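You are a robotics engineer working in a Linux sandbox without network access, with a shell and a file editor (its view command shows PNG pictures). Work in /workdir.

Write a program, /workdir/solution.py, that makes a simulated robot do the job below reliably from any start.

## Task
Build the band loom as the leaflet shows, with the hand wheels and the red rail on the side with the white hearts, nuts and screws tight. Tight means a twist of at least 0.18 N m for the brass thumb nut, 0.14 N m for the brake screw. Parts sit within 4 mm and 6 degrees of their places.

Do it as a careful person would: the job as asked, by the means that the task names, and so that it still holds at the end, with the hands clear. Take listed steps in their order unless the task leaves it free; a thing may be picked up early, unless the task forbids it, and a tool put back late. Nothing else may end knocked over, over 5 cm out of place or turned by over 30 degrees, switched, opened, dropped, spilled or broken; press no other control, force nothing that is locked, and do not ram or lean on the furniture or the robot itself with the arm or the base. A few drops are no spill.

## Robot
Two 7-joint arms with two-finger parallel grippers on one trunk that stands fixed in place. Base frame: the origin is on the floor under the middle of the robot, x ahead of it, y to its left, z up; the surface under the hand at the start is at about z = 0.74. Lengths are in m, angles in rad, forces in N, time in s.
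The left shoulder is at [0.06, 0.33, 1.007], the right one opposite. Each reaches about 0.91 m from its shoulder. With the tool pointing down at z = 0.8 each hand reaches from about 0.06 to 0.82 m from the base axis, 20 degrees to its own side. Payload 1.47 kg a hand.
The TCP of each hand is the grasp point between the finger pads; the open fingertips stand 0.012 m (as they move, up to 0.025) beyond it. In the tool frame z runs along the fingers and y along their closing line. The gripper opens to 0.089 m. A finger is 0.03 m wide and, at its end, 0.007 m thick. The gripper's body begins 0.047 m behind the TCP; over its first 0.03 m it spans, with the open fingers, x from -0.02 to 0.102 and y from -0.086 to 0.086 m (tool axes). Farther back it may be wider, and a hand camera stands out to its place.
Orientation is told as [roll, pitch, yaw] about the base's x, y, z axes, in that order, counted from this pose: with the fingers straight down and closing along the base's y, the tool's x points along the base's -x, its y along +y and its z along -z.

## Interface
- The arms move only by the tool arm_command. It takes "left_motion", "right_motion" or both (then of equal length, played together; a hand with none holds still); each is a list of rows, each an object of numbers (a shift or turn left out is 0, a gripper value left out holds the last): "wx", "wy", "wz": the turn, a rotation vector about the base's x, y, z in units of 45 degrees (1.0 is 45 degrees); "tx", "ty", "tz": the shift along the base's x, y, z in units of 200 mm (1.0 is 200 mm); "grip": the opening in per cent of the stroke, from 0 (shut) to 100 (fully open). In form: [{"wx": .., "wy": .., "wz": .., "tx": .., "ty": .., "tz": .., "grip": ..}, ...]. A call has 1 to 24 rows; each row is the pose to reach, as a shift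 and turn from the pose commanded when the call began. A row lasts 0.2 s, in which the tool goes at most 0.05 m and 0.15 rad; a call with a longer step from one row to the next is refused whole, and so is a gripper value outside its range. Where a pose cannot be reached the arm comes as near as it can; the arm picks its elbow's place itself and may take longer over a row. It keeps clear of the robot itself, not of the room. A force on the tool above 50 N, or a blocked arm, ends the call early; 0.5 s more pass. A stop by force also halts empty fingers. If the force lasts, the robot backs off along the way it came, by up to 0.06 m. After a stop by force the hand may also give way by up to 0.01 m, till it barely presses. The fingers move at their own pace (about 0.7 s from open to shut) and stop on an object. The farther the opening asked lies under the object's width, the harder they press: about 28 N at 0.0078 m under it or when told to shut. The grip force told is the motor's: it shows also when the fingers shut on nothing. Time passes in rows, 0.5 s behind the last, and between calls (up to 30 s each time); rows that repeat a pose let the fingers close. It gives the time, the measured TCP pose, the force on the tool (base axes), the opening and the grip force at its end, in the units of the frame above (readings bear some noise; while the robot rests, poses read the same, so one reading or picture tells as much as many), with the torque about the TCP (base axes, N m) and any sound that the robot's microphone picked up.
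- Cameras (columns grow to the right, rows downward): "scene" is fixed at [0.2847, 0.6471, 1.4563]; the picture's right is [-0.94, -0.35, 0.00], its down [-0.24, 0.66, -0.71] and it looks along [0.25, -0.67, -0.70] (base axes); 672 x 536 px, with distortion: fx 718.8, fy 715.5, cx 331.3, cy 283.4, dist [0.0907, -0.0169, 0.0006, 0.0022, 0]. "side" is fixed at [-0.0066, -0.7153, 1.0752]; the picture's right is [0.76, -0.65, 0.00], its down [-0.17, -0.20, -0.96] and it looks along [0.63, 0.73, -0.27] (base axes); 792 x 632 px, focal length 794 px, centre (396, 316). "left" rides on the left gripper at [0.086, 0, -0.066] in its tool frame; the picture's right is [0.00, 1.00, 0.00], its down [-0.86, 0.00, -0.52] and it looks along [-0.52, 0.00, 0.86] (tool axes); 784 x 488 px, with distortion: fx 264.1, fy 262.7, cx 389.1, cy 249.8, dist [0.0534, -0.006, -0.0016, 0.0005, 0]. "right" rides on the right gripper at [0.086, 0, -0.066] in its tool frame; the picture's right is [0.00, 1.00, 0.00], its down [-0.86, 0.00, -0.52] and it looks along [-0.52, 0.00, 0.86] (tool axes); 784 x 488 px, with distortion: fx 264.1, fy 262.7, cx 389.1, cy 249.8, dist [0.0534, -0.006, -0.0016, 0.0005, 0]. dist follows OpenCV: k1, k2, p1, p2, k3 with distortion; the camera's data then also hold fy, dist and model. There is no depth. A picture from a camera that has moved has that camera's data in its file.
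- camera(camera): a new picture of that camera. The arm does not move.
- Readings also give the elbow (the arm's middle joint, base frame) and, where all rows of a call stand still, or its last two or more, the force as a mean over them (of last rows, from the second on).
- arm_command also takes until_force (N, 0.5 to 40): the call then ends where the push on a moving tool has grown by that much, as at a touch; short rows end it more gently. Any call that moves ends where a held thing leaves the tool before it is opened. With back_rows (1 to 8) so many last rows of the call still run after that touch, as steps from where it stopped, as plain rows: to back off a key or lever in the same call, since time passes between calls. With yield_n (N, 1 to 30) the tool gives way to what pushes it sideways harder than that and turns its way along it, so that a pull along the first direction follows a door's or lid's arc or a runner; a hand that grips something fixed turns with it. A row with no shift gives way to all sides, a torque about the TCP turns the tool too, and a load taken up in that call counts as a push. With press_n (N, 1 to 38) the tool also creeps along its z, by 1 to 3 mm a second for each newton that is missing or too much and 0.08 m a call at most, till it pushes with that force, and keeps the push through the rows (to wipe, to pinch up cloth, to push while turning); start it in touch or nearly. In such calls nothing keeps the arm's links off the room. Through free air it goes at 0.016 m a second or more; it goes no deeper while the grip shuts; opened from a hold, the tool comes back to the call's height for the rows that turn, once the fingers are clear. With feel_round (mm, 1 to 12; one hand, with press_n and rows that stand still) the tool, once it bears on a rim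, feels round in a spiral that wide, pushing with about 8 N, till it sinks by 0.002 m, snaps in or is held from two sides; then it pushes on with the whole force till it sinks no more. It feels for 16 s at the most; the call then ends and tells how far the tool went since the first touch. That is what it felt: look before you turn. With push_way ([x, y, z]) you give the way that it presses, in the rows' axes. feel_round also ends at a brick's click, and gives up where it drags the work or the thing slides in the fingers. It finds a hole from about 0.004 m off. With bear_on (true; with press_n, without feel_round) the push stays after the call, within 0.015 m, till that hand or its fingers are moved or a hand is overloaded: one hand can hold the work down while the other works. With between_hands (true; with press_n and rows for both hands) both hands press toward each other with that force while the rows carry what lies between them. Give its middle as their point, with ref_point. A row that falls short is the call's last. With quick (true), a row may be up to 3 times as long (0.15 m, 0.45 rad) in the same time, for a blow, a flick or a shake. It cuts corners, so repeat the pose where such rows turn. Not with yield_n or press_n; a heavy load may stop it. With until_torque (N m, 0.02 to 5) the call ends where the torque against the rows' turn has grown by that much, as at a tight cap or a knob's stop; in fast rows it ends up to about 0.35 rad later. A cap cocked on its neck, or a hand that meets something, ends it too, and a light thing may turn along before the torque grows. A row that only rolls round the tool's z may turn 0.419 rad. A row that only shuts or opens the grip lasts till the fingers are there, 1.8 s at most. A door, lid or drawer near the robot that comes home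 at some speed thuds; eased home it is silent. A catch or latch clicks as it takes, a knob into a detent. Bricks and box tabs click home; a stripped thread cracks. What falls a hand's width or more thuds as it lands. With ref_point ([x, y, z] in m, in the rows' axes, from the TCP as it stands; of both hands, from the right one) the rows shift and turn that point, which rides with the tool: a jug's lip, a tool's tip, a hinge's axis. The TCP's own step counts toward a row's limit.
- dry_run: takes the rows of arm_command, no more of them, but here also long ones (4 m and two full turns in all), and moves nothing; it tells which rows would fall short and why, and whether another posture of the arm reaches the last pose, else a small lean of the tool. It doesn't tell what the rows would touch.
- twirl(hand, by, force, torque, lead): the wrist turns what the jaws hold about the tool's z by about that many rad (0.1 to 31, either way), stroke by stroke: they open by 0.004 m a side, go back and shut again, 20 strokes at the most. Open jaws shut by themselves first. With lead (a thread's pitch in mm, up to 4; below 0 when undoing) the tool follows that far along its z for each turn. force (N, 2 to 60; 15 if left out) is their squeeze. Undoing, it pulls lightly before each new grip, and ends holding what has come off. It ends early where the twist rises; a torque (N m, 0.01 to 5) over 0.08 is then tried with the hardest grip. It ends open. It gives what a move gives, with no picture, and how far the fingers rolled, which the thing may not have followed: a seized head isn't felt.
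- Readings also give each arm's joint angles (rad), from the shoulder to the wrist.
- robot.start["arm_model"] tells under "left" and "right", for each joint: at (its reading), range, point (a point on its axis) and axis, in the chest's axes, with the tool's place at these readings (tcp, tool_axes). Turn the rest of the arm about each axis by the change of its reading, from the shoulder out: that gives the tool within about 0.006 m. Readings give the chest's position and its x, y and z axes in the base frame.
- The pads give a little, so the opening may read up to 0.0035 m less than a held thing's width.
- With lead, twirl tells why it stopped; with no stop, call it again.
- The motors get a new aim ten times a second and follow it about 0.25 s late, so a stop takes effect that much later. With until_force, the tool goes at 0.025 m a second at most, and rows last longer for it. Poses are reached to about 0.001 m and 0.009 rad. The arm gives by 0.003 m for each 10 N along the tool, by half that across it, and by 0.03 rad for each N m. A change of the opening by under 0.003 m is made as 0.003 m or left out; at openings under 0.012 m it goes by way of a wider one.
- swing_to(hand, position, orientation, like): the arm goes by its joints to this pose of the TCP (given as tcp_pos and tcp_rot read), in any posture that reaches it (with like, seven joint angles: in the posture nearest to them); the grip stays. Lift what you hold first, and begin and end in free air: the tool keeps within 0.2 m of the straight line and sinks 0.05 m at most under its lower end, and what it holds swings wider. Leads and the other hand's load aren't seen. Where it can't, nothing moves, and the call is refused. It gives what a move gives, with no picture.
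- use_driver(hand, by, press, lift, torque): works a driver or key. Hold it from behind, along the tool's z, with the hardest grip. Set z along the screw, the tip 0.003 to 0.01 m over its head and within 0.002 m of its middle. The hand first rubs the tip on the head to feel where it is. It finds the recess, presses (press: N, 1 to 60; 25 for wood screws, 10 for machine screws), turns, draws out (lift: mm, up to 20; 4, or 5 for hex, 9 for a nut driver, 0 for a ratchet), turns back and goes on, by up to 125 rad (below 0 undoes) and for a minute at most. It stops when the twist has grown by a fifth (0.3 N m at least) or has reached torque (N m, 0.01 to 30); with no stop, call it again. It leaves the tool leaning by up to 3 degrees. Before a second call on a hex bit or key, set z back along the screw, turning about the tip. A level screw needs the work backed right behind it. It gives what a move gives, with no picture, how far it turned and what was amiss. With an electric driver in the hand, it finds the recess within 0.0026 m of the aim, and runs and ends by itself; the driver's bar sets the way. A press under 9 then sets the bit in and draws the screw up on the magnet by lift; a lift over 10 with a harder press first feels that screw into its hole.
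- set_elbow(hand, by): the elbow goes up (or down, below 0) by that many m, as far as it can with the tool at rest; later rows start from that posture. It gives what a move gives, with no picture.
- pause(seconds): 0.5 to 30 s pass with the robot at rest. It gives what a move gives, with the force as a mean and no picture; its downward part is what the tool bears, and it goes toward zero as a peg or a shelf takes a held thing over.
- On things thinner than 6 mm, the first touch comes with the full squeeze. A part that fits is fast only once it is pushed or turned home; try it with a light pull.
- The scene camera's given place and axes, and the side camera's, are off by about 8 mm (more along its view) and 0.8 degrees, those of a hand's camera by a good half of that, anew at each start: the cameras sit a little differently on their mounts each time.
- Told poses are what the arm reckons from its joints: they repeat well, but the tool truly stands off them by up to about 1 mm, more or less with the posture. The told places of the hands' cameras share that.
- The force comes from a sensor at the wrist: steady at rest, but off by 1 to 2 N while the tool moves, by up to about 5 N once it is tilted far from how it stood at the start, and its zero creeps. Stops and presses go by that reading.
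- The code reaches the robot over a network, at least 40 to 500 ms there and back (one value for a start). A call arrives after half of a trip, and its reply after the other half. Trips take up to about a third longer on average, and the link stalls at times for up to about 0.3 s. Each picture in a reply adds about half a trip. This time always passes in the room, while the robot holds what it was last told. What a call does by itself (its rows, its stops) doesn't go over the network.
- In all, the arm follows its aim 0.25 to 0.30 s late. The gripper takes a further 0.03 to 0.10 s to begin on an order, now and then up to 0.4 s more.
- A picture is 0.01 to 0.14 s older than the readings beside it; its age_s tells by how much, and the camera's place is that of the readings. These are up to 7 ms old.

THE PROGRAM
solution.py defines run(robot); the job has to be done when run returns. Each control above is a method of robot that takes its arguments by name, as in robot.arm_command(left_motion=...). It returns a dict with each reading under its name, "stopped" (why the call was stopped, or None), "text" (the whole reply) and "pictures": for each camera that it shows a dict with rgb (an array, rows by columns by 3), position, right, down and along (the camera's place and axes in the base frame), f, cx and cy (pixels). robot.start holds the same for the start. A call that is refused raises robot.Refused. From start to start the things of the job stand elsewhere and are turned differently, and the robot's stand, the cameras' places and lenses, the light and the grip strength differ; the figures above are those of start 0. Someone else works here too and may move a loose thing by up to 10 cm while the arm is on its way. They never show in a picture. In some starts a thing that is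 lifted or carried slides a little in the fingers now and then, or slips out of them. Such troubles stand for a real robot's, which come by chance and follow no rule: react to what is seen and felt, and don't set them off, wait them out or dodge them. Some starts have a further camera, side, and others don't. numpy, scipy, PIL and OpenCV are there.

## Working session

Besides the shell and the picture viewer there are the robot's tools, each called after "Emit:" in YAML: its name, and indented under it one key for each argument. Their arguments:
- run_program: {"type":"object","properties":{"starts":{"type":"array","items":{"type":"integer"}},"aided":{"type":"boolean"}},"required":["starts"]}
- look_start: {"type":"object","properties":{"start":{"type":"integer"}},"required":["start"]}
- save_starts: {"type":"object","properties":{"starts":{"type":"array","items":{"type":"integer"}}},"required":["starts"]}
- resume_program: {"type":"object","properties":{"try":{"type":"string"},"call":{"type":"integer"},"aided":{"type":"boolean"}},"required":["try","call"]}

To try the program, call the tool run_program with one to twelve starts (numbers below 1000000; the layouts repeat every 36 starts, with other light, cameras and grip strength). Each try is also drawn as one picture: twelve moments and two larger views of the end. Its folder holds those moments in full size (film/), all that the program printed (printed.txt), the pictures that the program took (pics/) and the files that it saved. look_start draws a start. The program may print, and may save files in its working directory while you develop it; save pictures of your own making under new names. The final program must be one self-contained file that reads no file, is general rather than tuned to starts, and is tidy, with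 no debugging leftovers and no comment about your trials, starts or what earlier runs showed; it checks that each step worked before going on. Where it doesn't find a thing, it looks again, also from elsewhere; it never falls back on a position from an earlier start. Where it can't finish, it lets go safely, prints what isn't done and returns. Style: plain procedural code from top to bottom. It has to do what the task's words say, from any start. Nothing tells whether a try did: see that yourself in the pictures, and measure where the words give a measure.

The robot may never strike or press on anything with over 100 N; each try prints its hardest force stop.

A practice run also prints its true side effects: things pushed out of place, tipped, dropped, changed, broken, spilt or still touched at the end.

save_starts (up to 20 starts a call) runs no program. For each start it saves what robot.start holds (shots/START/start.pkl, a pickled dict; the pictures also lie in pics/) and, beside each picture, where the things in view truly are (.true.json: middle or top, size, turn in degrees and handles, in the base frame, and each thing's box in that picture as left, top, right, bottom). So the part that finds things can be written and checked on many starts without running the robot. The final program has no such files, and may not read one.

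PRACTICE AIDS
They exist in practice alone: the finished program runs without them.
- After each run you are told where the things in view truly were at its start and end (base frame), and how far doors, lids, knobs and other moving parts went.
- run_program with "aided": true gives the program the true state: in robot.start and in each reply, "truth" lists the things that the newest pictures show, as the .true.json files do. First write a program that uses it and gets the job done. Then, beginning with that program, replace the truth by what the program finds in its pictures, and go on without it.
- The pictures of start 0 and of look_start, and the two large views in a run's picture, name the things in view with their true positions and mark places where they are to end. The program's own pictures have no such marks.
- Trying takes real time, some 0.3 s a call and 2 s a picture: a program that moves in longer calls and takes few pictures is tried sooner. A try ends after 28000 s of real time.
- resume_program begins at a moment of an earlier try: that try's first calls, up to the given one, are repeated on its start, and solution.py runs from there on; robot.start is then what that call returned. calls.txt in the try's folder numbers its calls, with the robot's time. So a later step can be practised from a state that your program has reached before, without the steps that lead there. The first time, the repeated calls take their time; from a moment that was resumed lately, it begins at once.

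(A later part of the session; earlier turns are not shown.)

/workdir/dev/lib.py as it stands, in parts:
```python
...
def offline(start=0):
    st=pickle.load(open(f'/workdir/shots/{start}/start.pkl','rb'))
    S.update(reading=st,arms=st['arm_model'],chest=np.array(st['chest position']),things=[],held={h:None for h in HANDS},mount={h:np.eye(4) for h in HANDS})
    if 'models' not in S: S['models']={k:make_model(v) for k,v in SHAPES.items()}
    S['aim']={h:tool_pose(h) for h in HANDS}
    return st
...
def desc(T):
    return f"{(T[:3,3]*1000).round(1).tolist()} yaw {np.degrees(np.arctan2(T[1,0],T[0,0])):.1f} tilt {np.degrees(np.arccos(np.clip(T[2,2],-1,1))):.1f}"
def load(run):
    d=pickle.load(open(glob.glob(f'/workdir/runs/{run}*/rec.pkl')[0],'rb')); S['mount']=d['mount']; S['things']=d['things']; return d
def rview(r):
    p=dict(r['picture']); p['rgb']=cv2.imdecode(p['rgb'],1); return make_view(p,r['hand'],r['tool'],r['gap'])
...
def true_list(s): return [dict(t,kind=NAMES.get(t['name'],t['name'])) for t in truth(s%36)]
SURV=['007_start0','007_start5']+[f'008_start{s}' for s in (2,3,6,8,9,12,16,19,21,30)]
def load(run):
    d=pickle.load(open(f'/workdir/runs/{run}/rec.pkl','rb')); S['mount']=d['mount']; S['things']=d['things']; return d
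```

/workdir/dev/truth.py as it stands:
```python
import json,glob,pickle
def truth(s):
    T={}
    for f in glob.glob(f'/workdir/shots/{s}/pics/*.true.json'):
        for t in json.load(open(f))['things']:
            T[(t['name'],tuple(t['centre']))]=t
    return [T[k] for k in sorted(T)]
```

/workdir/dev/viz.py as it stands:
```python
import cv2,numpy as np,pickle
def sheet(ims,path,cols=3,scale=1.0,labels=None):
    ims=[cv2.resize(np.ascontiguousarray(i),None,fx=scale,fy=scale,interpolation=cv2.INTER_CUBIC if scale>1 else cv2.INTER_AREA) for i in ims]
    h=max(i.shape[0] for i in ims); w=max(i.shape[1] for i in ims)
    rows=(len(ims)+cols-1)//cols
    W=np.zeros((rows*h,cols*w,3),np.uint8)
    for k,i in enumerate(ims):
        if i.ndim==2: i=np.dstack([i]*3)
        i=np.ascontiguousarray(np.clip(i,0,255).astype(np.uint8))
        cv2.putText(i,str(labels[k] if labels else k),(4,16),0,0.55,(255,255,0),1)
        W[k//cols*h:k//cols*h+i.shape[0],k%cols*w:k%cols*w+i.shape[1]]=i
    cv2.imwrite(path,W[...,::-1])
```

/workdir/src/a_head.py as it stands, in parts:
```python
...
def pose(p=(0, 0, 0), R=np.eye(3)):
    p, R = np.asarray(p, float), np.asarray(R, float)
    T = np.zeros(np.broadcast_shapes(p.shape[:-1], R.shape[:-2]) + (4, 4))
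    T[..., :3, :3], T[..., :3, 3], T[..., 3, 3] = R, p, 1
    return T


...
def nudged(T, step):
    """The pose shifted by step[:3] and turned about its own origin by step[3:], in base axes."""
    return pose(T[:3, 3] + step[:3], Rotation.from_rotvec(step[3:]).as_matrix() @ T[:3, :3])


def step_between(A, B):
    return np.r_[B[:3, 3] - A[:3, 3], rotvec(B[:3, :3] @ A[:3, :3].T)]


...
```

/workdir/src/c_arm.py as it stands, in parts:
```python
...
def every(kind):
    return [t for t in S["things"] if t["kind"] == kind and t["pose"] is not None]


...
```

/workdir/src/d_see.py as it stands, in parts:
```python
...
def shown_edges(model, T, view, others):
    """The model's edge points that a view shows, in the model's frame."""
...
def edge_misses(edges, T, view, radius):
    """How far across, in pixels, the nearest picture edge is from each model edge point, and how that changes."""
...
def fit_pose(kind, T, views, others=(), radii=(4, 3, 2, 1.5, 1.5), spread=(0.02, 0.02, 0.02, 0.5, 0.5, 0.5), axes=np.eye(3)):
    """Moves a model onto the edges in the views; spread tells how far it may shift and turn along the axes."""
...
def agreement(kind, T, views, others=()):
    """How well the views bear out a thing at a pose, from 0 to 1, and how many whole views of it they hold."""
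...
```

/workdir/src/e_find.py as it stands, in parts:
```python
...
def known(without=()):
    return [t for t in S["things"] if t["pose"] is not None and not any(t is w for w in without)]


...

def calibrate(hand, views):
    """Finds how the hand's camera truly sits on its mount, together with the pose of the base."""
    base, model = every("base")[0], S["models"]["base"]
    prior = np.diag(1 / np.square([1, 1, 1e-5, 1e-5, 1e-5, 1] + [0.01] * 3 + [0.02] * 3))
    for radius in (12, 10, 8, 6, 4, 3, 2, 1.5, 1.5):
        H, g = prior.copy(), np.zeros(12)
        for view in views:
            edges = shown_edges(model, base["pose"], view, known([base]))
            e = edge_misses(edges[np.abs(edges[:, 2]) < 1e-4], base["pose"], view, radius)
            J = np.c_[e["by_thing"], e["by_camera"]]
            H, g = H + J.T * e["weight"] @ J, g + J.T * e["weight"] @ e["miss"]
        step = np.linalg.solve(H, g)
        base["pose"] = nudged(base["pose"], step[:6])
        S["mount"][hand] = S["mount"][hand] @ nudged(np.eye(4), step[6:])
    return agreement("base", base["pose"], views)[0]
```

```bash
cd /workdir/dev; cat > t9.py <<'E'
from lib import *
offline()
for run in (SURV[0],SURV[3],SURV[5]):
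    d=load(run); s=int(run.split('start')[1]); V=[rview(r) for r in d['rec']]
    w=[t for t in true_list(s) if t['kind']=='warp beam'][0]; B=pose([w['centre'][0]-.002,w['centre'][1]+.225,.77])
    print(run,desc(S['things'][0]['pose']),[ (step_between(np.eye(4),S['mount'][h])*1000).round(1) for h in HANDS])
    for i,v in enumerate(V):
        T=fit_pose('base',B,[v],radii=(8,6,4,3,2,1.5,1.5)); a=agreement('base',T,[v]); st=step_between(B,T)
        print(i,v['hand'][0],(st[:3]*1000).round(1),np.degrees(st[3:]).round(2),np.round(a,2),np.round(agreement('base',S['things'][0]['pose'],[v])[0],2),d['rec'][i]['picture']['age_s'])
E
python3 t9.py
```

```text
007_start0 [509.5, -20.1, 770.0] yaw -0.2 tilt 0.0 [array([-0.8, -2.3, -2.4,  3.9,  0.9, -9.5]), array([-1.2,  3.2,  4.2, -6.9, -4.2, -1.4])]
0 l [ 2.2 -3.5 -2.2] [-0.68  0.75  0.51] [0.74 1.  ] 0.27 0.019
1 l [ 2.5 -2.  -0.9] [-0.04  0.13  0.49] [0.85 0.97] 0.17 0.021
2 l [ 3.2 -2.2 -0.1] [-0.34 -0.49  0.46] [0.82 0.84] 0.22 0.031
3 l [ 2. -2. -0.] [-0.02 -0.31  0.54] [0.83 0.9 ] 0.22 0.017
4 l [ 2.1 -1.8 -0.3] [-0.17  0.06  0.53] [0.84 0.96] 0.15 0.043
5 l [ 1.7 -0.8 -0.4] [-0.12 -0.24  0.48] [0.82 0.87] 0.31 0.022
6 l [ 2.  -1.9  0.1] [-0.28  0.04  0.5 ] [0.8  0.86] 0.14 0.028
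7 l [4.3 0.  1. ] [-0.29 -0.22  0.48] [0.84 0.79] 0.32 0.022
8 l [ 4.6 -0.9  8.7] [-8.55  2.78  0.32] [0.93 0.22] 0.33 0.016
9 l [ 4.6 -2.3  0.7] [-0.37  0.04  0.4 ] [0.76 0.91] 0.18 0.028
10 l [ 5.  -2.5  0. ] [-0.08 -0.21  0.56] [0.94 0.37] 0.13 0.02
11 r [-0.6  0.3 -0.1] [-0.1   0.25 -0.13] [0.84 0.9 ] 0.79 0.05
12 r [-0.5 -0.1  0.2] [-0.06  0.1  -0.18] [0.88 0.85] 0.87 0.02
13 r [-0.7  0.1  0.1] [ 0.17  0.09 -0.17] [0.86 0.85] 0.84 0.023
14 r [-0.4 -0.9  0.2] [-0.14  0.04 -0.17] [0.88 0.97] 0.68 0.046
15 r [0.2 0.3 0.5] [ 0.18  0.21 -0.14] [0.94 0.47] 0.64 0.027
16 r [-0.6 -0.7  1.7] [-0.03  0.2  -0.17] [0.88 0.69] 0.75 0.019
17 r [-0.1  0.2  0.6] [ 0.1   0.08 -0.13] [0.88 0.62] 0.78 0.046
18 r [-0.2  0.4  0.4] [ 0.01  0.02 -0.18] [0.87 0.56] 0.78 0.038
008_start3 [559.8, 29.5, 770.0] yaw 0.3 tilt 0.0 [array([ 1.4,  3.6,  3.1, -4.3,  5.5, -1.7]), array([ 4.5,  0.4,  6.4, -2.8,  0. , 10.6])]
0 l [ 1.7 -1.6 -0.3] [-0.29 -0.16  0.71] [0.84 1.  ] 0.39 0.05
1 l [ 0.7 -1.4 -0.3] [-0.26 -0.43  0.65] [0.85 0.99] 0.55 0.055
2 l [ 1.6 -1.2  0.2] [-0.33 -0.39  0.65] [0.85 1.  ] 0.48 0.03
3 l [ 0.5 -1.1  0.2] [-0.12 -0.16  0.68] [0.87 0.86] 0.64 0.055
4 l [ 0.7 -1.2  0.2] [-0.18 -0.01  0.69] [0.86 0.94] 0.51 0.05
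5 l [ 1.2 -1.   1. ] [-0.44 -0.15  0.63] [0.83 0.84] 0.23 0.046
6 l [ 0.1 -0.2  0.3] [-0.2  -0.31  0.6 ] [0.86 0.96] 0.73 0.031
7 l [2.9 0.5 0.7] [-0.03 -0.21  0.59] [0.85 0.79] 0.4 0.043
8 l [3.9 0.6 2.8] [-0.17 -0.09  0.57] [0.95 0.25] 0.43 0.038
9 l [ 3.9 -2.   1.5] [-0.34 -0.08  0.64] [0.76 0.91] 0.2 0.03
10 l [ 4.  -2.2  0.5] [ 0.01 -0.36  0.71] [0.93 0.39] 0.11 0.025
11 r [-0.2 -0.6  0.3] [0.15 0.29 0.29] [0.87 0.92] 0.82 0.031
12 r [-0.2 -0.3  0.7] [0.25 0.05 0.3 ] [0.87 0.84] 0.83 0.036
13 r [-0.  -1.5 -0.3] [0.11 0.2  0.24] [0.85 0.86] 0.65 0.053
14 r [-0.8 -1.3 -3.1] [-0.15  0.86  0.15] [0.88 1.  ] 0.48 0.049
15 r [-1.4  0.5  0.8] [0.38 0.4  0.31] [0.84 0.71] 0.46 0.041
16 r [-2.9  2.  20.5] [13.65 -7.98  1.02] [0.54 0.19] 0.1 0.026
17 r [-2.1 -2.1 -0.4] [-0.02  0.32  0.24] [0.85 0.97] 0.36 0.051
18 r [-2.7 -1.  -1.2] [-0.12  0.34  0.29] [0.91 0.3 ] 0.25 0.036
008_start8 [559.0, -21.2, 770.1] yaw 1.2 tilt 0.0 [array([ 2.2, -2.5, -8.7, -5.9,  5.4, -2.8]), array([  1.4,   0.6,   0.8,   2.6,   8. , -17.5])]
0 l [ 1.7  0.2 -0.2] [-0.08  0.17  0.09] [0.85 1.  ] 0.42 0.028
1 l [ 1.4 -0.4 -0.3] [0.   0.01 0.04] [0.88 0.92] 0.32 0.017
2 l [ 1.5 -0.4  0.1] [-0.12 -0.12  0.01] [0.86 0.98] 0.43 0.016
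3 l [ 1.  -0.4 -0.1] [ 0.05 -0.14  0.03] [0.86 0.88] 0.34 0.021
4 l [ 1.2 -0.  -0. ] [-0.07  0.07  0.08] [0.87 0.96] 0.33 0.017
5 l [ 1.2 -0.4  0.5] [-0.06 -0.03  0.04] [0.85 0.88] 0.38 0.037
6 l [1.2 0.1 0. ] [ 0.    0.06 -0.01] [0.88 1.  ] 0.33 0.036
7 l [1.9 0.2 0.8] [-0.09 -0.06  0.07] [0.91 0.7 ] 0.32 0.019
8 l [0.9 0.6 1.1] [ 0.    0.13 -0.05] [0.85 0.79] 0.44 0.041
9 l [ 1.3  0.2 -0. ] [ 0.01  0.05 -0.03] [0.88 0.69] 0.33 0.029
10 l [2.  0.2 0.4] [0.04 0.06 0.02] [0.88 0.68] 0.38 0.047
11 r [-1.2 -1.1 -0.1] [-0.02  0.18  1.24] [0.88 0.93] 0.86 0.038
12 r [-0.8 -0.8 -0.2] [-0.47 -0.01  1.15] [0.9  0.87] 0.82 0.021
13 r [-1.3 -0.3  0.2] [-0.02 -0.39  1.12] [0.87 0.85] 0.72 0.032
14 r [-0.2 -1.3  0.7] [-0.35  0.47  1.07] [0.89 0.98] 0.62 0.018
15 r [-2.2  1.8 -0.2] [-0.13 -3.31 -1.98] [0.52 0.64] 0.09 0.023
16 r [-5.   3.7 -1. ] [ 0.01 -0.7   0.4 ] [0.67 0.87] 0.24 0.028
17 r [-7.6 -3.  -0.5] [-0.16  0.05  1.16] [0.86 0.65] 0.27 0.037
18 r [-2.7 -0.8 -0.7] [ 0.72 -2.58 -1.01] [0.5  0.36] 0.22 0.018
```

```bash
cd /workdir; python3 - <<'E'
p='src/e_find.py'; s=open(p).read()
old=s[s.index('def calibrate'):]
new='''def calibrate(views, radii):
    """Finds how the cameras truly sit on their mounts, together with the pose of the base."""
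    base, model = every("base")[0], S["models"]["base"]
    prior = np.diag(1 / np.square([1, 1, 1e-6, 1e-6, 1e-6, 1] + 2 * ([0.001] * 3 + [0.001] * 3)))
    for radius in radii:
        offsets = [step_between(S["mount"][hand], np.eye(4)) for hand in HANDS]
        H, g = prior.copy(), prior @ np.concatenate([np.zeros(6), *offsets])
        for view in views:
            edges = shown_edges(model, base["pose"], view, known([base]))
            edges = edges[np.abs(edges[:, 2]) < 1e-4]
            if len(edges) > 30:
                e = edge_misses(edges, base["pose"], view, radius)
                J = np.hstack([e["by_thing"]] + [e["by_camera"] * (view["hand"] == hand) for hand in HANDS])
                H, g = H + J.T * e["weight"] @ J, g + J.T * e["weight"] @ e["miss"]
        steps = np.linalg.solve(H, g).reshape(3, 6)
        base["pose"] = nudged(base["pose"], steps[0])
        for hand, step in zip(HANDS, steps[1:]):
            S["mount"][hand] = S["mount"][hand] @ nudged(np.eye(4), step)
    return min(agreement("base", base["pose"], [v for v in views if v["hand"] == hand])[0] for hand in HANDS)
'''
s=s.replace(old,new); open(p,'w').write(s)
E
cd dev; cat > t9.py <<'E'
from lib import *
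offline()
for run in SURV:
    d=load(run); s=int(run.split('start')[1]); V=[rview(r) for r in d['rec']]
    w=[t for t in true_list(s) if t['kind']=='warp beam'][0]; B=pose([w['centre'][0]-.002,w['centre'][1]+.225,.77])
    S['mount']={h:np.eye(4) for h in HANDS}; S['things']=S['things'][:2]; S['things'][0]['pose']=nudged(B,[.004,-.003,0,0,0,.008])
    q=calibrate(V,(14,12,10,8,6,4,3,3,2,2,1.5)); st=step_between(B,S['things'][0]['pose'])
    print(s,round(q,2),(st[:2]*1000).round(1),np.degrees(st[5]).round(2),*[ (step_between(np.eye(4),S['mount'][h])*1000).round(1) for h in HANDS])
    if s in(3,8):
      for i,v in enumerate(V):
        T=fit_pose('base',B,[v],radii=(8,6,4,3,2,1.5,1.5),spread=(1,1,1,1e-5,1e-5,1)); st=step_between(B,T)
        print('   ',i,v['hand'][0],(st[:3]*1000).round(1),np.degrees(st[5]).round(2),np.round(agreement('base',S['things'][0]['pose'],[v]),2))
    d['mount']=S['mount']; d['things']=S['things']; pickle.dump(d,open(f'/workdir/runs/{run}/rec.pkl','wb'))
E
python3 t9.py
```

```text
0 0.48 [ 1.8 -1.7] -0.16 [-0.4 -2.3 -2.7  3.7 -2.8  0.1] [-1.6  2.3  4.1 -2.7 -6.2  0.3]
5 0.59 [-0.5 -0.3] 0.03 [ 1.2  2.2  0.1  0.6 -3.9 -3.6] [ 2.1 -4.6 10.8 -0.4  6.3 -4.4]
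2 0.73 [-0.7 -0. ] 0.07 [-2.6  0.1  5.6 -0.2  0.4 -5.5] [ 1.7  5.3  8.4 -1.8 -0.4 -1.1]
3 0.62 [ 0.4 -0.9] -0.03 [ 2.6  4.1  3.1 -3.6 -1.1  7.4] [ 4.8  0.3  6.1 -1.1 -2.4 15. ]
    0 l [ 1.2 -1.2 -0.4] 0.05 [0.71 1.  ]
    1 l [ 0.8 -1.1 -0.1] 0.03 [0.8  0.99]
    2 l [ 1.2 -1.2  0.8] 0.06 [0.63 1.  ]
    3 l [ 0.4 -0.8  0.6] 0.09 [0.82 0.86]
    4 l [ 0.5 -1.3  0.3] 0.07 [0.78 0.95]
    5 l [ 1.4 -1.2  1.6] 0.07 [0.39 0.84]
    6 l [ 0.1 -0.6  0.3] 0.02 [0.81 0.96]
    7 l [ 0.5 -0.   1.7] -0.1 [0.77 0.79]
    8 l [ 1.2 -0.5  1.2] 0.02 [0.59 0.26]
    9 l [ 1.3 -0.5  0.6] 0.01 [0.71 0.91]
    10 l [ 0.1 -0.8 -0.3] 0.02 [0.88 0.38]
    11 r [ 0.3 -0.2  0.5] 0.02 [0.71 0.92]
    12 r [-0.4  0.4  0.5] -0.05 [0.52 0.85]
    13 r [ 0.2 -2.  -0.4] -0.08 [0.62 0.86]
    14 r [-0.5 -1.5 -2.8] -0.04 [0.5  0.99]
    15 r [-0.  -1.   0.5] 0.06 [0.78 0.7 ]
    16 r [-0.2 -1.9 -2.4] 0.03 [0.23 0.19]
    17 r [-0.2 -2.3 -0.1] -0.13 [0.69 0.97]
    18 r [-0.4 -0.4 -0.5] -0.08 [0.74 0.3 ]
6 0.67 [-0.8 -0. ] 0.09 [ 0.7 -1.5  3.9  0.  -2.2  0.7] [ 1.6  2.7  4.8 -5.2  5.5 -4.9]
8 0.6 [ 0.9 -0.3] -0.18 [ 2.9 -1.9 -8.5 -4.6  3.2 -0.5] [ 0.8 -1.3  0.8 -1.6 -1.8  4. ]
    0 l [ 1.5  0.2 -0.3] -0.07 [0.75 1.  ]
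    1 l [ 1.1 -0.3 -0.4] -0.15 [0.86 0.92]
    2 l [ 1.2 -0.3  0.3] -0.14 [0.84 0.97]
    3 l [ 0.9 -0.1 -0. ] -0.14 [0.85 0.88]
    4 l [ 0.9 -0.2  0. ] -0.08 [0.86 0.96]
    5 l [ 1.4 -0.7  0.6] -0.1 [0.67 0.88]
    6 l [ 0.9 -0.1 -0.1] -0.19 [0.87 1.  ]
    7 l [ 0.9 -0.4  0.5] -0.14 [0.85 0.7 ]
    8 l [ 0.7 -0.1  0.1] -0.18 [0.84 0.8 ]
    9 l [ 0.9  0.3 -0.2] -0.13 [0.81 0.69]
    10 l [ 0.8  0.3 -0.1] -0.16 [0.81 0.67]
    11 r [-1.5  0.4 -0.1] -0.1 [0.33 0.93]
    12 r [-2.5 -1.1 -0.7] -0.1 [0.24 0.88]
    13 r [ 0.3  0.  -0. ] -0.01 [0.69 0.85]
    14 r [ 1.  -0.7 -0. ] -0.22 [0.84 0.98]
    15 r [ 1.2 -0.8 -0.7] -0.3 [0.69 0.65]
    16 r [-0.6 -2.8  0.7] -0.27 [0.71 0.9 ]
    17 r [ 0.5 -3.   2.9] -0.18 [0.71 0.7 ]
    18 r [0.7 0.4 0.1] -0.26 [0.72 0.38]
9 0.74 [0.7 0.1] -0.0 [ 1.7 -3.  -0.3  2.8 -2.1  2.6] [-0.5  2.1  2.4  2.9 -1.9 -0.1]
12 0.74 [ 0.5 -0.3] 0.01 [-2.3 -1.1 -4.2  1.   0.6  0.9] [ 0.2 -1.3  0.7  0.4  2.4 -5.1]
16 0.71 [-0.8 -0.5] 0.02 [-1.3 -6.3  5.   1.8  0.5  2. ] [-5.4  5.1 -7.3  4.3  0.2 -1.4]
19 0.72 [1.5 0.1] -0.09 [ 1.6 -6.3  2.  -1.6  6.2  1.3] [-3.9 -2.3  2.6  2.5 -0.9 -4.6]
21 0.64 [-0.5 -0.8] -0.02 [ 2.3  1.1  7.7  0.8 -5.7  8.1] [ 0.2  1.8  7.4 -1.3  2.3 -2.2]
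30 0.53 [-0.6 -0.7] 0.11 [-1.4 -1.8 -3.7 -3.1  3.6 -2. ] [  0.7   2.5  -0.9   9.2  -0.8 -10.3]
```

```bash
cd /workdir; ls; wc -l src/*.py dev/*.py; cat src/a_head.py src/b_model.py
```

```text
dev
pics
runs
shots
solution.py
src
start0
  132 src/a_head.py
  173 src/b_model.py
  207 src/c_arm.py
  164 src/d_see.py
  216 src/e_find.py
   92 src/f_survey.py
   34 dev/c1.py
   15 dev/col.py
   29 dev/dims.py
   29 dev/ev.py
   77 dev/ex.py
   51 dev/lib.py
    4 dev/m1.py
   17 dev/m2.py
    9 dev/m3.py
    6 dev/m4.py
   11 dev/m5.py
   12 dev/m6.py
   79 dev/meas.py
   24 dev/rec.py
    9 dev/t1.py
   19 dev/t2.py
   24 dev/t3.py
   22 dev/t4.py
   13 dev/t5.py
   18 dev/t6.py
   15 dev/t7.py
   11 dev/t8.py
   13 dev/t9.py
    7 dev/truth.py
   12 dev/viz.py
 1544 total
"""Builds the band loom of the leaflet with two arms and their hand cameras.

Every thing is a small solid model.  The models are found in the pictures by their colours and edges,
and the same models serve to plan grips and paths that touch nothing.  Poses are 4 x 4 matrices.
"""
import itertools

import cv2
import numpy as np
from scipy.spatial.transform import Rotation

MM = 0.001
X, Y, Z = np.eye(3)
HANDS = ("left", "right")
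TABLE_Z, MAT_Z, BASE_Z = 0.740, 0.748, 0.770
FULL_GAP = 0.089
TOOL_AT_ZERO = np.diag([-1.0, 1.0, -1.0])
CAMERA_AT = np.array([0.0865, 0.0, -0.0657])
CAMERA_AXES = np.array([[0.0, -0.8559, -0.5171], [1.0, 0.0, 0.0], [0.0, -0.5171, 0.8559]])

# Solids in mm: boxes (x0, x1, y0, y1, z0, z1) and drums along z (radius, z0, z1, x, y).
# Marks on their faces: rings (radius, z, x, y) and pits (x0, x1, y0, y1, z).
# rests: the thing's own directions that may point up as it lies.  flip: a half turn about this axis changes nothing.
RAIL_BOXES = [(-127.7, 127.7, -9, 9, -2.7, 9), (-115.5, -104.5, -9, 9, -9, -2.7), (104.5, 115.5, -9, 9, -9, -2.7)]
RAIL_RINGS = [(3.7, 9, 0, 0), (3.7, -2.7, 0, 0)]
BEAM_DRUMS = [(19.8, -90.5, -82, 0, 0), (6, -82, 79, 0, 0), (15, -56, 56, 0, 0)]
SHAPES = {
    "base": dict(
        colour="blue", rests=[Z], flip=Z, boxes=[(-90, 90, -150, 150, -22, 0)],
        drums=[(3, 0, 90, -68, 0), (3, 0, 90, 68, 0)],
        pits=[(x - 9.4, x + 9.4, y - 16.4, y + 16.4, 0) for x in (-68, 68) for y in (-110, 110)]
        + [(x - 18.4, x + 18.4, -16.4, 16.4, 0) for x in (-59, 59)]),
    "mat": dict(colour="green", rests=[Z], flip=Z, boxes=[(-180, 180, -425, 425, -8, 0)]),
    "leaflet": dict(colour="white", rests=[0.866 * Z - 0.5 * X], boxes=[(-1, 1, -210.5, 210.5, -12, 290)]),
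    "cradle": dict(colour="wood", rests=[Z], flip=Z, boxes=[(x - 9, x + 9, *rest) for x in (-68, 68) for rest in (
        (-16, 16, -18, -2), (-16, -6.3, -2, 17.7), (6.3, 16, -2, 17.7))]),
    "heddle stand": dict(colour="wood", rests=[Z], flip=Z, boxes=[(-14, 14, -58, 58, -9, 10)]),
    "screw block": dict(colour="wood", rests=[Z], flip=Z, boxes=[(-50, 50, -15, 15, -12, 12)],
                        rings=[(3.8, 12, -30, 0), (3.8, 12, 30, 0)]),
    "notched post": dict(colour="wood", rests=[Z, -Z, X, Y], flip=Z, boxes=[
        (-16, 16, -9, 9, -34, 14), (-16, -6.6, -9, 9, 14, 34), (6.6, 16, -9, 9, 14, 34)]),
    "grooved post": dict(colour="wood", rests=[Z, X, Y, -Y], flip=Y, rings=[(4, -34, 0, 9), (4, 34, 0, 9)], boxes=[
        (-16, 16, -10, 18, -34, 34), (-16, -3.7, -18, -10, -34, 34), (3.7, 16, -18, -10, -34, 34)]),
    "warp beam": dict(colour="striped", rests=[X], drums=BEAM_DRUMS + [(20, -44, 44, 0, 0)],
                      rings=[(20, z, 0, 0) for z in range(-28, 29, 8)]),
    "cloth beam": dict(colour="cream", rests=[X], drums=BEAM_DRUMS + [(15.4, -44, 44, 0, 0)]),
    "red rail": dict(colour="red", rests=[Z, -Z, Y], flip=Z, boxes=RAIL_BOXES,
                     rings=RAIL_RINGS + [(2.8, z, x, 0) for x in (-110, 110) for z in (-9, 9)]),
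    "blue rail": dict(colour="blue", rests=[Z, -Z, Y], flip=Z, boxes=RAIL_BOXES, rings=RAIL_RINGS),
    "washer": dict(colour="brown", rests=[Z, X], flip=X, drums=[(11.6, -3.8, 3.8, 0, 0)],
                   rings=[(3.7, -3.8, 0, 0), (3.7, 3.8, 0, 0)]),
    "nut": dict(colour="brass", rests=[Z, -Z, X], drums=[(12.8, -3, 7, 0, 0), (7, -7, -3, 0, 0)],
                rings=[(3.3, -7, 0, 0), (3.3, 7, 0, 0)]),
    "screw": dict(colour="black", rests=[X, -Z, 0.914 * X + 0.407 * Z],
                  drums=[(12.6, 6.5, 15.5, 0, 0), (2.8, -15.5, 6.5, 0, 0)]),
    "heddle": dict(colour="orange", rests=[Z, X], flip=Z,
                   boxes=[(-2.8, 2.8, -48, 48, -45, 29), (-5.8, 5.8, -33, 33, 29, 44.5)]),
}

# Hue in degrees, saturation and brightness as shares of the most, each from and to.
COLOURS = {
    "blue": (190, 245, 0.2, 1, 0.08, 1), "green": (95, 180, 0.12, 1, 0.08, 1), "red": (-25, 16, 0.3, 1, 0.12, 1),
    "wood": (18, 62, 0.15, 0.85, 0.15, 1), "orange": (14, 45, 0.35, 1, 0.12, 1), "brown": (0, 33, 0.15, 0.9, 0.12, 1),
    "brass": (30, 85, 0.18, 1, 0.12, 1), "cream": (15, 75, 0.03, 0.75, 0.2, 1), "black": (0, 360, 0, 0.6, 0, 0.4),
    "white": (0, 360, 0, 0.3, 0.4, 1), "striped": (180, 430, 0, 1, 0.15, 1),
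}

S = {}


class Trouble(Exception):
    """A step did not go as planned."""


class Blocked(Trouble):
    """The hand can't get to a pose."""


# ---------------------------------------------------------------- poses

def turn(axis, degrees):
    """Rotation matrices about an axis, for one angle or many."""
    return Rotation.from_rotvec(np.multiply.outer(np.radians(degrees), axis)).as_matrix()


def rotvec(R):
    return Rotation.from_matrix(R).as_rotvec()


def pose(p=(0, 0, 0), R=np.eye(3)):
    p, R = np.asarray(p, float), np.asarray(R, float)
    T = np.zeros(np.broadcast_shapes(p.shape[:-1], R.shape[:-2]) + (4, 4))
    T[..., :3, :3], T[..., :3, 3], T[..., 3, 3] = R, p, 1
    return T


def inverse(T):
    R = np.swapaxes(T[..., :3, :3], -1, -2)
    return pose(-np.einsum("...ij,...j->...i", R, T[..., :3, 3]), R)


def shifted(T, shift):
    return pose(T[..., :3, 3] + shift, T[..., :3, :3])


def nudged(T, step):
    """The pose shifted by step[:3] and turned about its own origin by step[3:], in base axes."""
    return pose(T[:3, 3] + step[:3], Rotation.from_rotvec(step[3:]).as_matrix() @ T[:3, :3])


def step_between(A, B):
    return np.r_[B[:3, 3] - A[:3, 3], rotvec(B[:3, :3] @ A[:3, :3].T)]


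def apply(T, points):
    return np.asarray(points) @ T[:3, :3].T + T[:3, 3]


def length(v):
    return np.linalg.norm(v, axis=-1)


def unit(v):
    return v / np.maximum(length(v), 1e-9)[..., None]


def turn_onto(a, b):
    """The shortest turn that takes one direction to another."""
    axis = np.cross(a, b)
    if length(axis) < 1e-6:
        axis = np.cross(a, np.eye(3)[np.argmin(np.abs(a))])
    return turn(unit(axis), np.degrees(np.arccos(np.clip(unit(a) @ unit(b), -1, 1))))

# ---------------------------------------------------------------- solid models

def inside(model, points):
    """Which points lie in the model's solids."""
    p = points[:, None]
    hit = ((p > model["boxes"][:, 0]) & (p < model["boxes"][:, 1])).all(2).any(1)
    r, z0, z1, x, y = model["drums"].T
    return hit | ((np.hypot(p[..., 0] - x, p[..., 1] - y) < r) & (p[..., 2] > z0) & (p[..., 2] < z1)).any(1)


def blocked(model, points, eye, margin):
    """Which sight lines from the points to the eye pass through the model, grown by the margin."""
    p, d = points[:, None], (eye - points)[:, None] + 1e-9
    a, b = (model["boxes"][:, 0] - margin - p) / d, (model["boxes"][:, 1] + margin - p) / d
    hit = (np.maximum(np.minimum(a, b).max(2), 0) < np.minimum(np.maximum(a, b).min(2), 1)).any(1)
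    if len(model["drums"]):
        r, z0, z1, x, y = model["drums"].T
        px, py, flat = p[..., 0] - x, p[..., 1] - y, d[..., 0] ** 2 + d[..., 1] ** 2
        middle = -(px * d[..., 0] + py * d[..., 1]) / flat
        half = np.sqrt(np.maximum(middle ** 2 - (px * px + py * py - (r + margin) ** 2) / flat, 0))
        a, b = (z0 - margin - p[..., 2]) / d[..., 2], (z1 + margin - p[..., 2]) / d[..., 2]
        enter = np.maximum(np.maximum(np.minimum(a, b), middle - half), 0)
        hit |= (enter < np.minimum(np.minimum(np.maximum(a, b), middle + half), 1)).any(1)
    return hit


def line_samples(a, b, spacing):
    """Rows of point and tangent along a line."""
    n = max(int(round(length(b - a) / spacing)), 1)
    return np.c_[a + (b - a) * (np.arange(n)[:, None] + 0.5) / n, np.tile(unit(b - a), (n, 1))]


def ring_samples(r, z, x, y, spacing):
    n = max(int(2 * np.pi * r / spacing), 10)
    a = np.arange(n) * 2 * np.pi / n
    return np.c_[x + r * np.cos(a), y + r * np.sin(a), np.full(n, z), -np.sin(a), np.cos(a), np.zeros(n)]


def solid(boxes=(), drums=()):
    """Boxes and drums in mm as a model, with a box round each drum for the clearance tests."""
    boxes = np.array(boxes, float).reshape(-1, 3, 2).transpose(0, 2, 1) * MM
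    drums = np.array(drums, float).reshape(-1, 5) * MM
    hulls = np.array(list(boxes) + [[[x - r, y - r, z0], [x + r, y + r, z1]] for r, z0, z1, x, y in drums])
    return dict(boxes=boxes, drums=drums, hulls=hulls)


def make_model(shape):
    """The solids of a shape, points on its edges and points in its body."""
    model = solid(shape.get("boxes", ()), shape.get("drums", ()))
    low, high = model["hulls"][:, 0].min(0), model["hulls"][:, 1].max(0)
    size = length(high - low)
    spacing = np.clip(size / 22, 2.5 * MM, 7 * MM)
    edges = [ring_samples(r, z, x, y, spacing) for r, z0, z1, x, y in model["drums"] for z in (z0, z1)]
    for box in model["boxes"]:
        for axis, i, j in itertools.product(range(3), (0, 1), (0, 1)):
            ends = np.tile(box[np.roll([0, i, j], axis), range(3)], (2, 1))
            ends[:, axis] = box[:, axis]
            edges.append(line_samples(*ends, spacing))
    edges = np.vstack(edges)
    level = np.abs(edges[:, 5:]) < 0.5
    u = np.where(level, Z, X)
    v = np.cross(edges[:, 3:], u)
    filled = sum(inside(model, edges[:, :3] + 0.2 * MM * (a * u + b * v)) for a in (-1, 1) for b in (-1, 1))
    edges = [edges[filled % 2 == 1]]
    edges += [ring_samples(*np.array(ring) * MM, spacing) for ring in shape.get("rings", ())]
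    for x0, x1, y0, y1, z in shape.get("pits", ()):
        corners = np.array([(x0, y0, z), (x1, y0, z), (x1, y1, z), (x0, y1, z)]) * MM
        edges += [line_samples(corners[k - 1], corners[k], 4 * MM) for k in range(4)]
    body = low + (high - low) * np.random.default_rng(0).uniform(0.06, 0.94, (600, 3))
    flips = np.array([np.eye(3)] + ([turn(shape["flip"], 180)] if "flip" in shape else []))
    return dict(model, edges=np.vstack(edges), body=body[inside(model, body)][:60], size=size, spacing=spacing,
                low=low, high=high, radius=length(np.maximum(-low, high)), round=not len(model["boxes"]), flips=flips,
                colour=shape["colour"], rests=np.array(shape.get("rests", [Z])))


def angles_to(model, R, others):
    """The angles in degrees from an orientation to others, not counting turns that change nothing."""
    between = np.swapaxes(others @ model["flips"][:, None], -1, -2) @ R
    cosine = between[..., 2, 2] if model["round"] else (np.trace(between, axis1=-2, axis2=-1) - 1) / 2
    return np.degrees(np.arccos(np.clip(cosine.max(0), -1, 1)))


def distinct(model, R, degrees):
    """The numbers of the orientations that differ from all earlier ones."""
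    left, kept = np.arange(len(R)), []
    while len(left):
        kept.append(left[0])
        left = left[angles_to(model, R[left[0]], R[left]) > degrees]
    return kept


def visible_edges(model, eye):
    """The edge and outline points that show from an eye given in the model's frame."""
    edges = [model["edges"]]
    for r, z0, z1, x, y in model["drums"]:
        away = np.hypot(eye[0] - x, eye[1] - y)
        if away > 1.5 * r:
            for a in np.arctan2(eye[1] - y, eye[0] - x) + np.array([-1, 1]) * np.arccos(r / away):
                foot = np.array([x + r * np.cos(a), y + r * np.sin(a), z0])
                edges.append(line_samples(foot, foot + Z * (z1 - z0), model["spacing"]))
    edges = np.vstack(edges)
    return edges[~blocked(model, edges[:, :3], eye, -0.1 * MM)]


def outline_table(model):
    """For 12 x 24 viewing directions, 36 of the edge points that show."""
    if "table" not in model:
        ways = [turn(Z, 15 * j - 172.5) @ turn(Y, 15 * i + 7.5) @ Z for i in range(12) for j in range(24)]
        rows = [visible_edges(model, (0.3 + model["size"]) * way) for way in ways]
        model["table"] = np.array([e[np.linspace(0, len(e) - 1, 36).astype(int)] for e in rows], np.float32)
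    return model["table"]


def lowest(model, R):
    """How far the model reaches below its origin, for one orientation or many."""
    up = R[..., 2, :][..., None, :]
    middle, half = model["boxes"].mean(1), np.diff(model["boxes"], axis=1)[:, 0] / 2
    r, z0, z1, x, y = model["drums"].T
    boxes = (np.abs(up) * half - up * middle).sum(-1)
    drums = (r * np.hypot(up[..., 0], up[..., 1]) - np.minimum(up[..., 2] * z0, up[..., 2] * z1)
             - up[..., 0] * x - up[..., 1] * y)
    return np.concatenate([boxes, drums], -1).max(-1)


def tip_reach(gap):
    """How far the fingertips stand beyond the TCP at an opening."""
    return np.sqrt(0.055 ** 2 - (0.0355 - (FULL_GAP - gap) / 2) ** 2) - 0.030


def finger_boxes(gap):
    """The fingers (four boxes) and their links in the tool frame, in mm."""
    g, e = gap / 2 / MM, tip_reach(gap) / MM
    side = [(15, g, g + 7, e - 12, e), (16, g, g + 16, e - 42, e - 9), (15, g, g + 28, e - 60, e - 40),
            (13, 20, g + 52, -90, e - 56)]
    return [(-x, x, *sorted((s * y0, s * y1)), z0, z1) for x, y0, y1, z0, z1 in side for s in (-1, 1)]


def finger_model(gap):
    return solid(finger_boxes(gap))


def hand_model(gap):
    """Fingers, body, camera and wrist in the tool frame."""
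    return solid(finger_boxes(gap) + [(-31, 31, -55, 55, -160, -47), (68, 112, -16, 16, -100, -52),
                                      (30, 80, -8, 8, -130, -80), (-58, -30, -17, 17, -123, -77),
                                      (-45, 45, -50, 50, -300, -150)])


def placed_boxes(model, T):
    """Frames and half sizes of a model's boxes at one pose or many."""
    frames = T[..., None, :, :] @ pose(model["hulls"].mean(1))
    return frames, np.broadcast_to(np.diff(model["hulls"], axis=1)[:, 0] / 2, frames.shape[:-2] + (3,))


def gaps(boxes, others, far=0.03):
    """The free distance from each of the boxes to the nearest of the others, up to far."""
    frames, halves = boxes[0].reshape(-1, 4, 4), boxes[1].reshape(-1, 3)
    result = np.full(len(frames), far)
    for frame, half in zip(*others):
        t = (frames[:, :3, 3] - frame[:3, 3]) @ frame[:3, :3]
        near = np.flatnonzero(length(np.maximum(np.abs(t) - half, 0)) - length(halves) < far)
        if not len(near):
            continue
        axes = np.swapaxes(frames[near, :3, :3], 1, 2) @ frame[:3, :3]
        crossed = np.cross(axes[:, :, None], np.eye(3)).reshape(-1, 9, 3)
        ways = np.concatenate([axes, np.broadcast_to(np.eye(3), axes.shape), crossed], 1)
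        apart = (np.abs(ways @ t[near, :, None]) - np.abs(ways @ np.swapaxes(axes, 1, 2)) @ halves[near, :, None]
                 )[..., 0] - np.abs(ways) @ half
        apart = np.where(length(ways) > 0.05, apart / np.maximum(length(ways), 0.05), -1)
        result[near] = np.minimum(result[near], apart.max(1))
    return result.reshape(boxes[0].shape[:-2])
```

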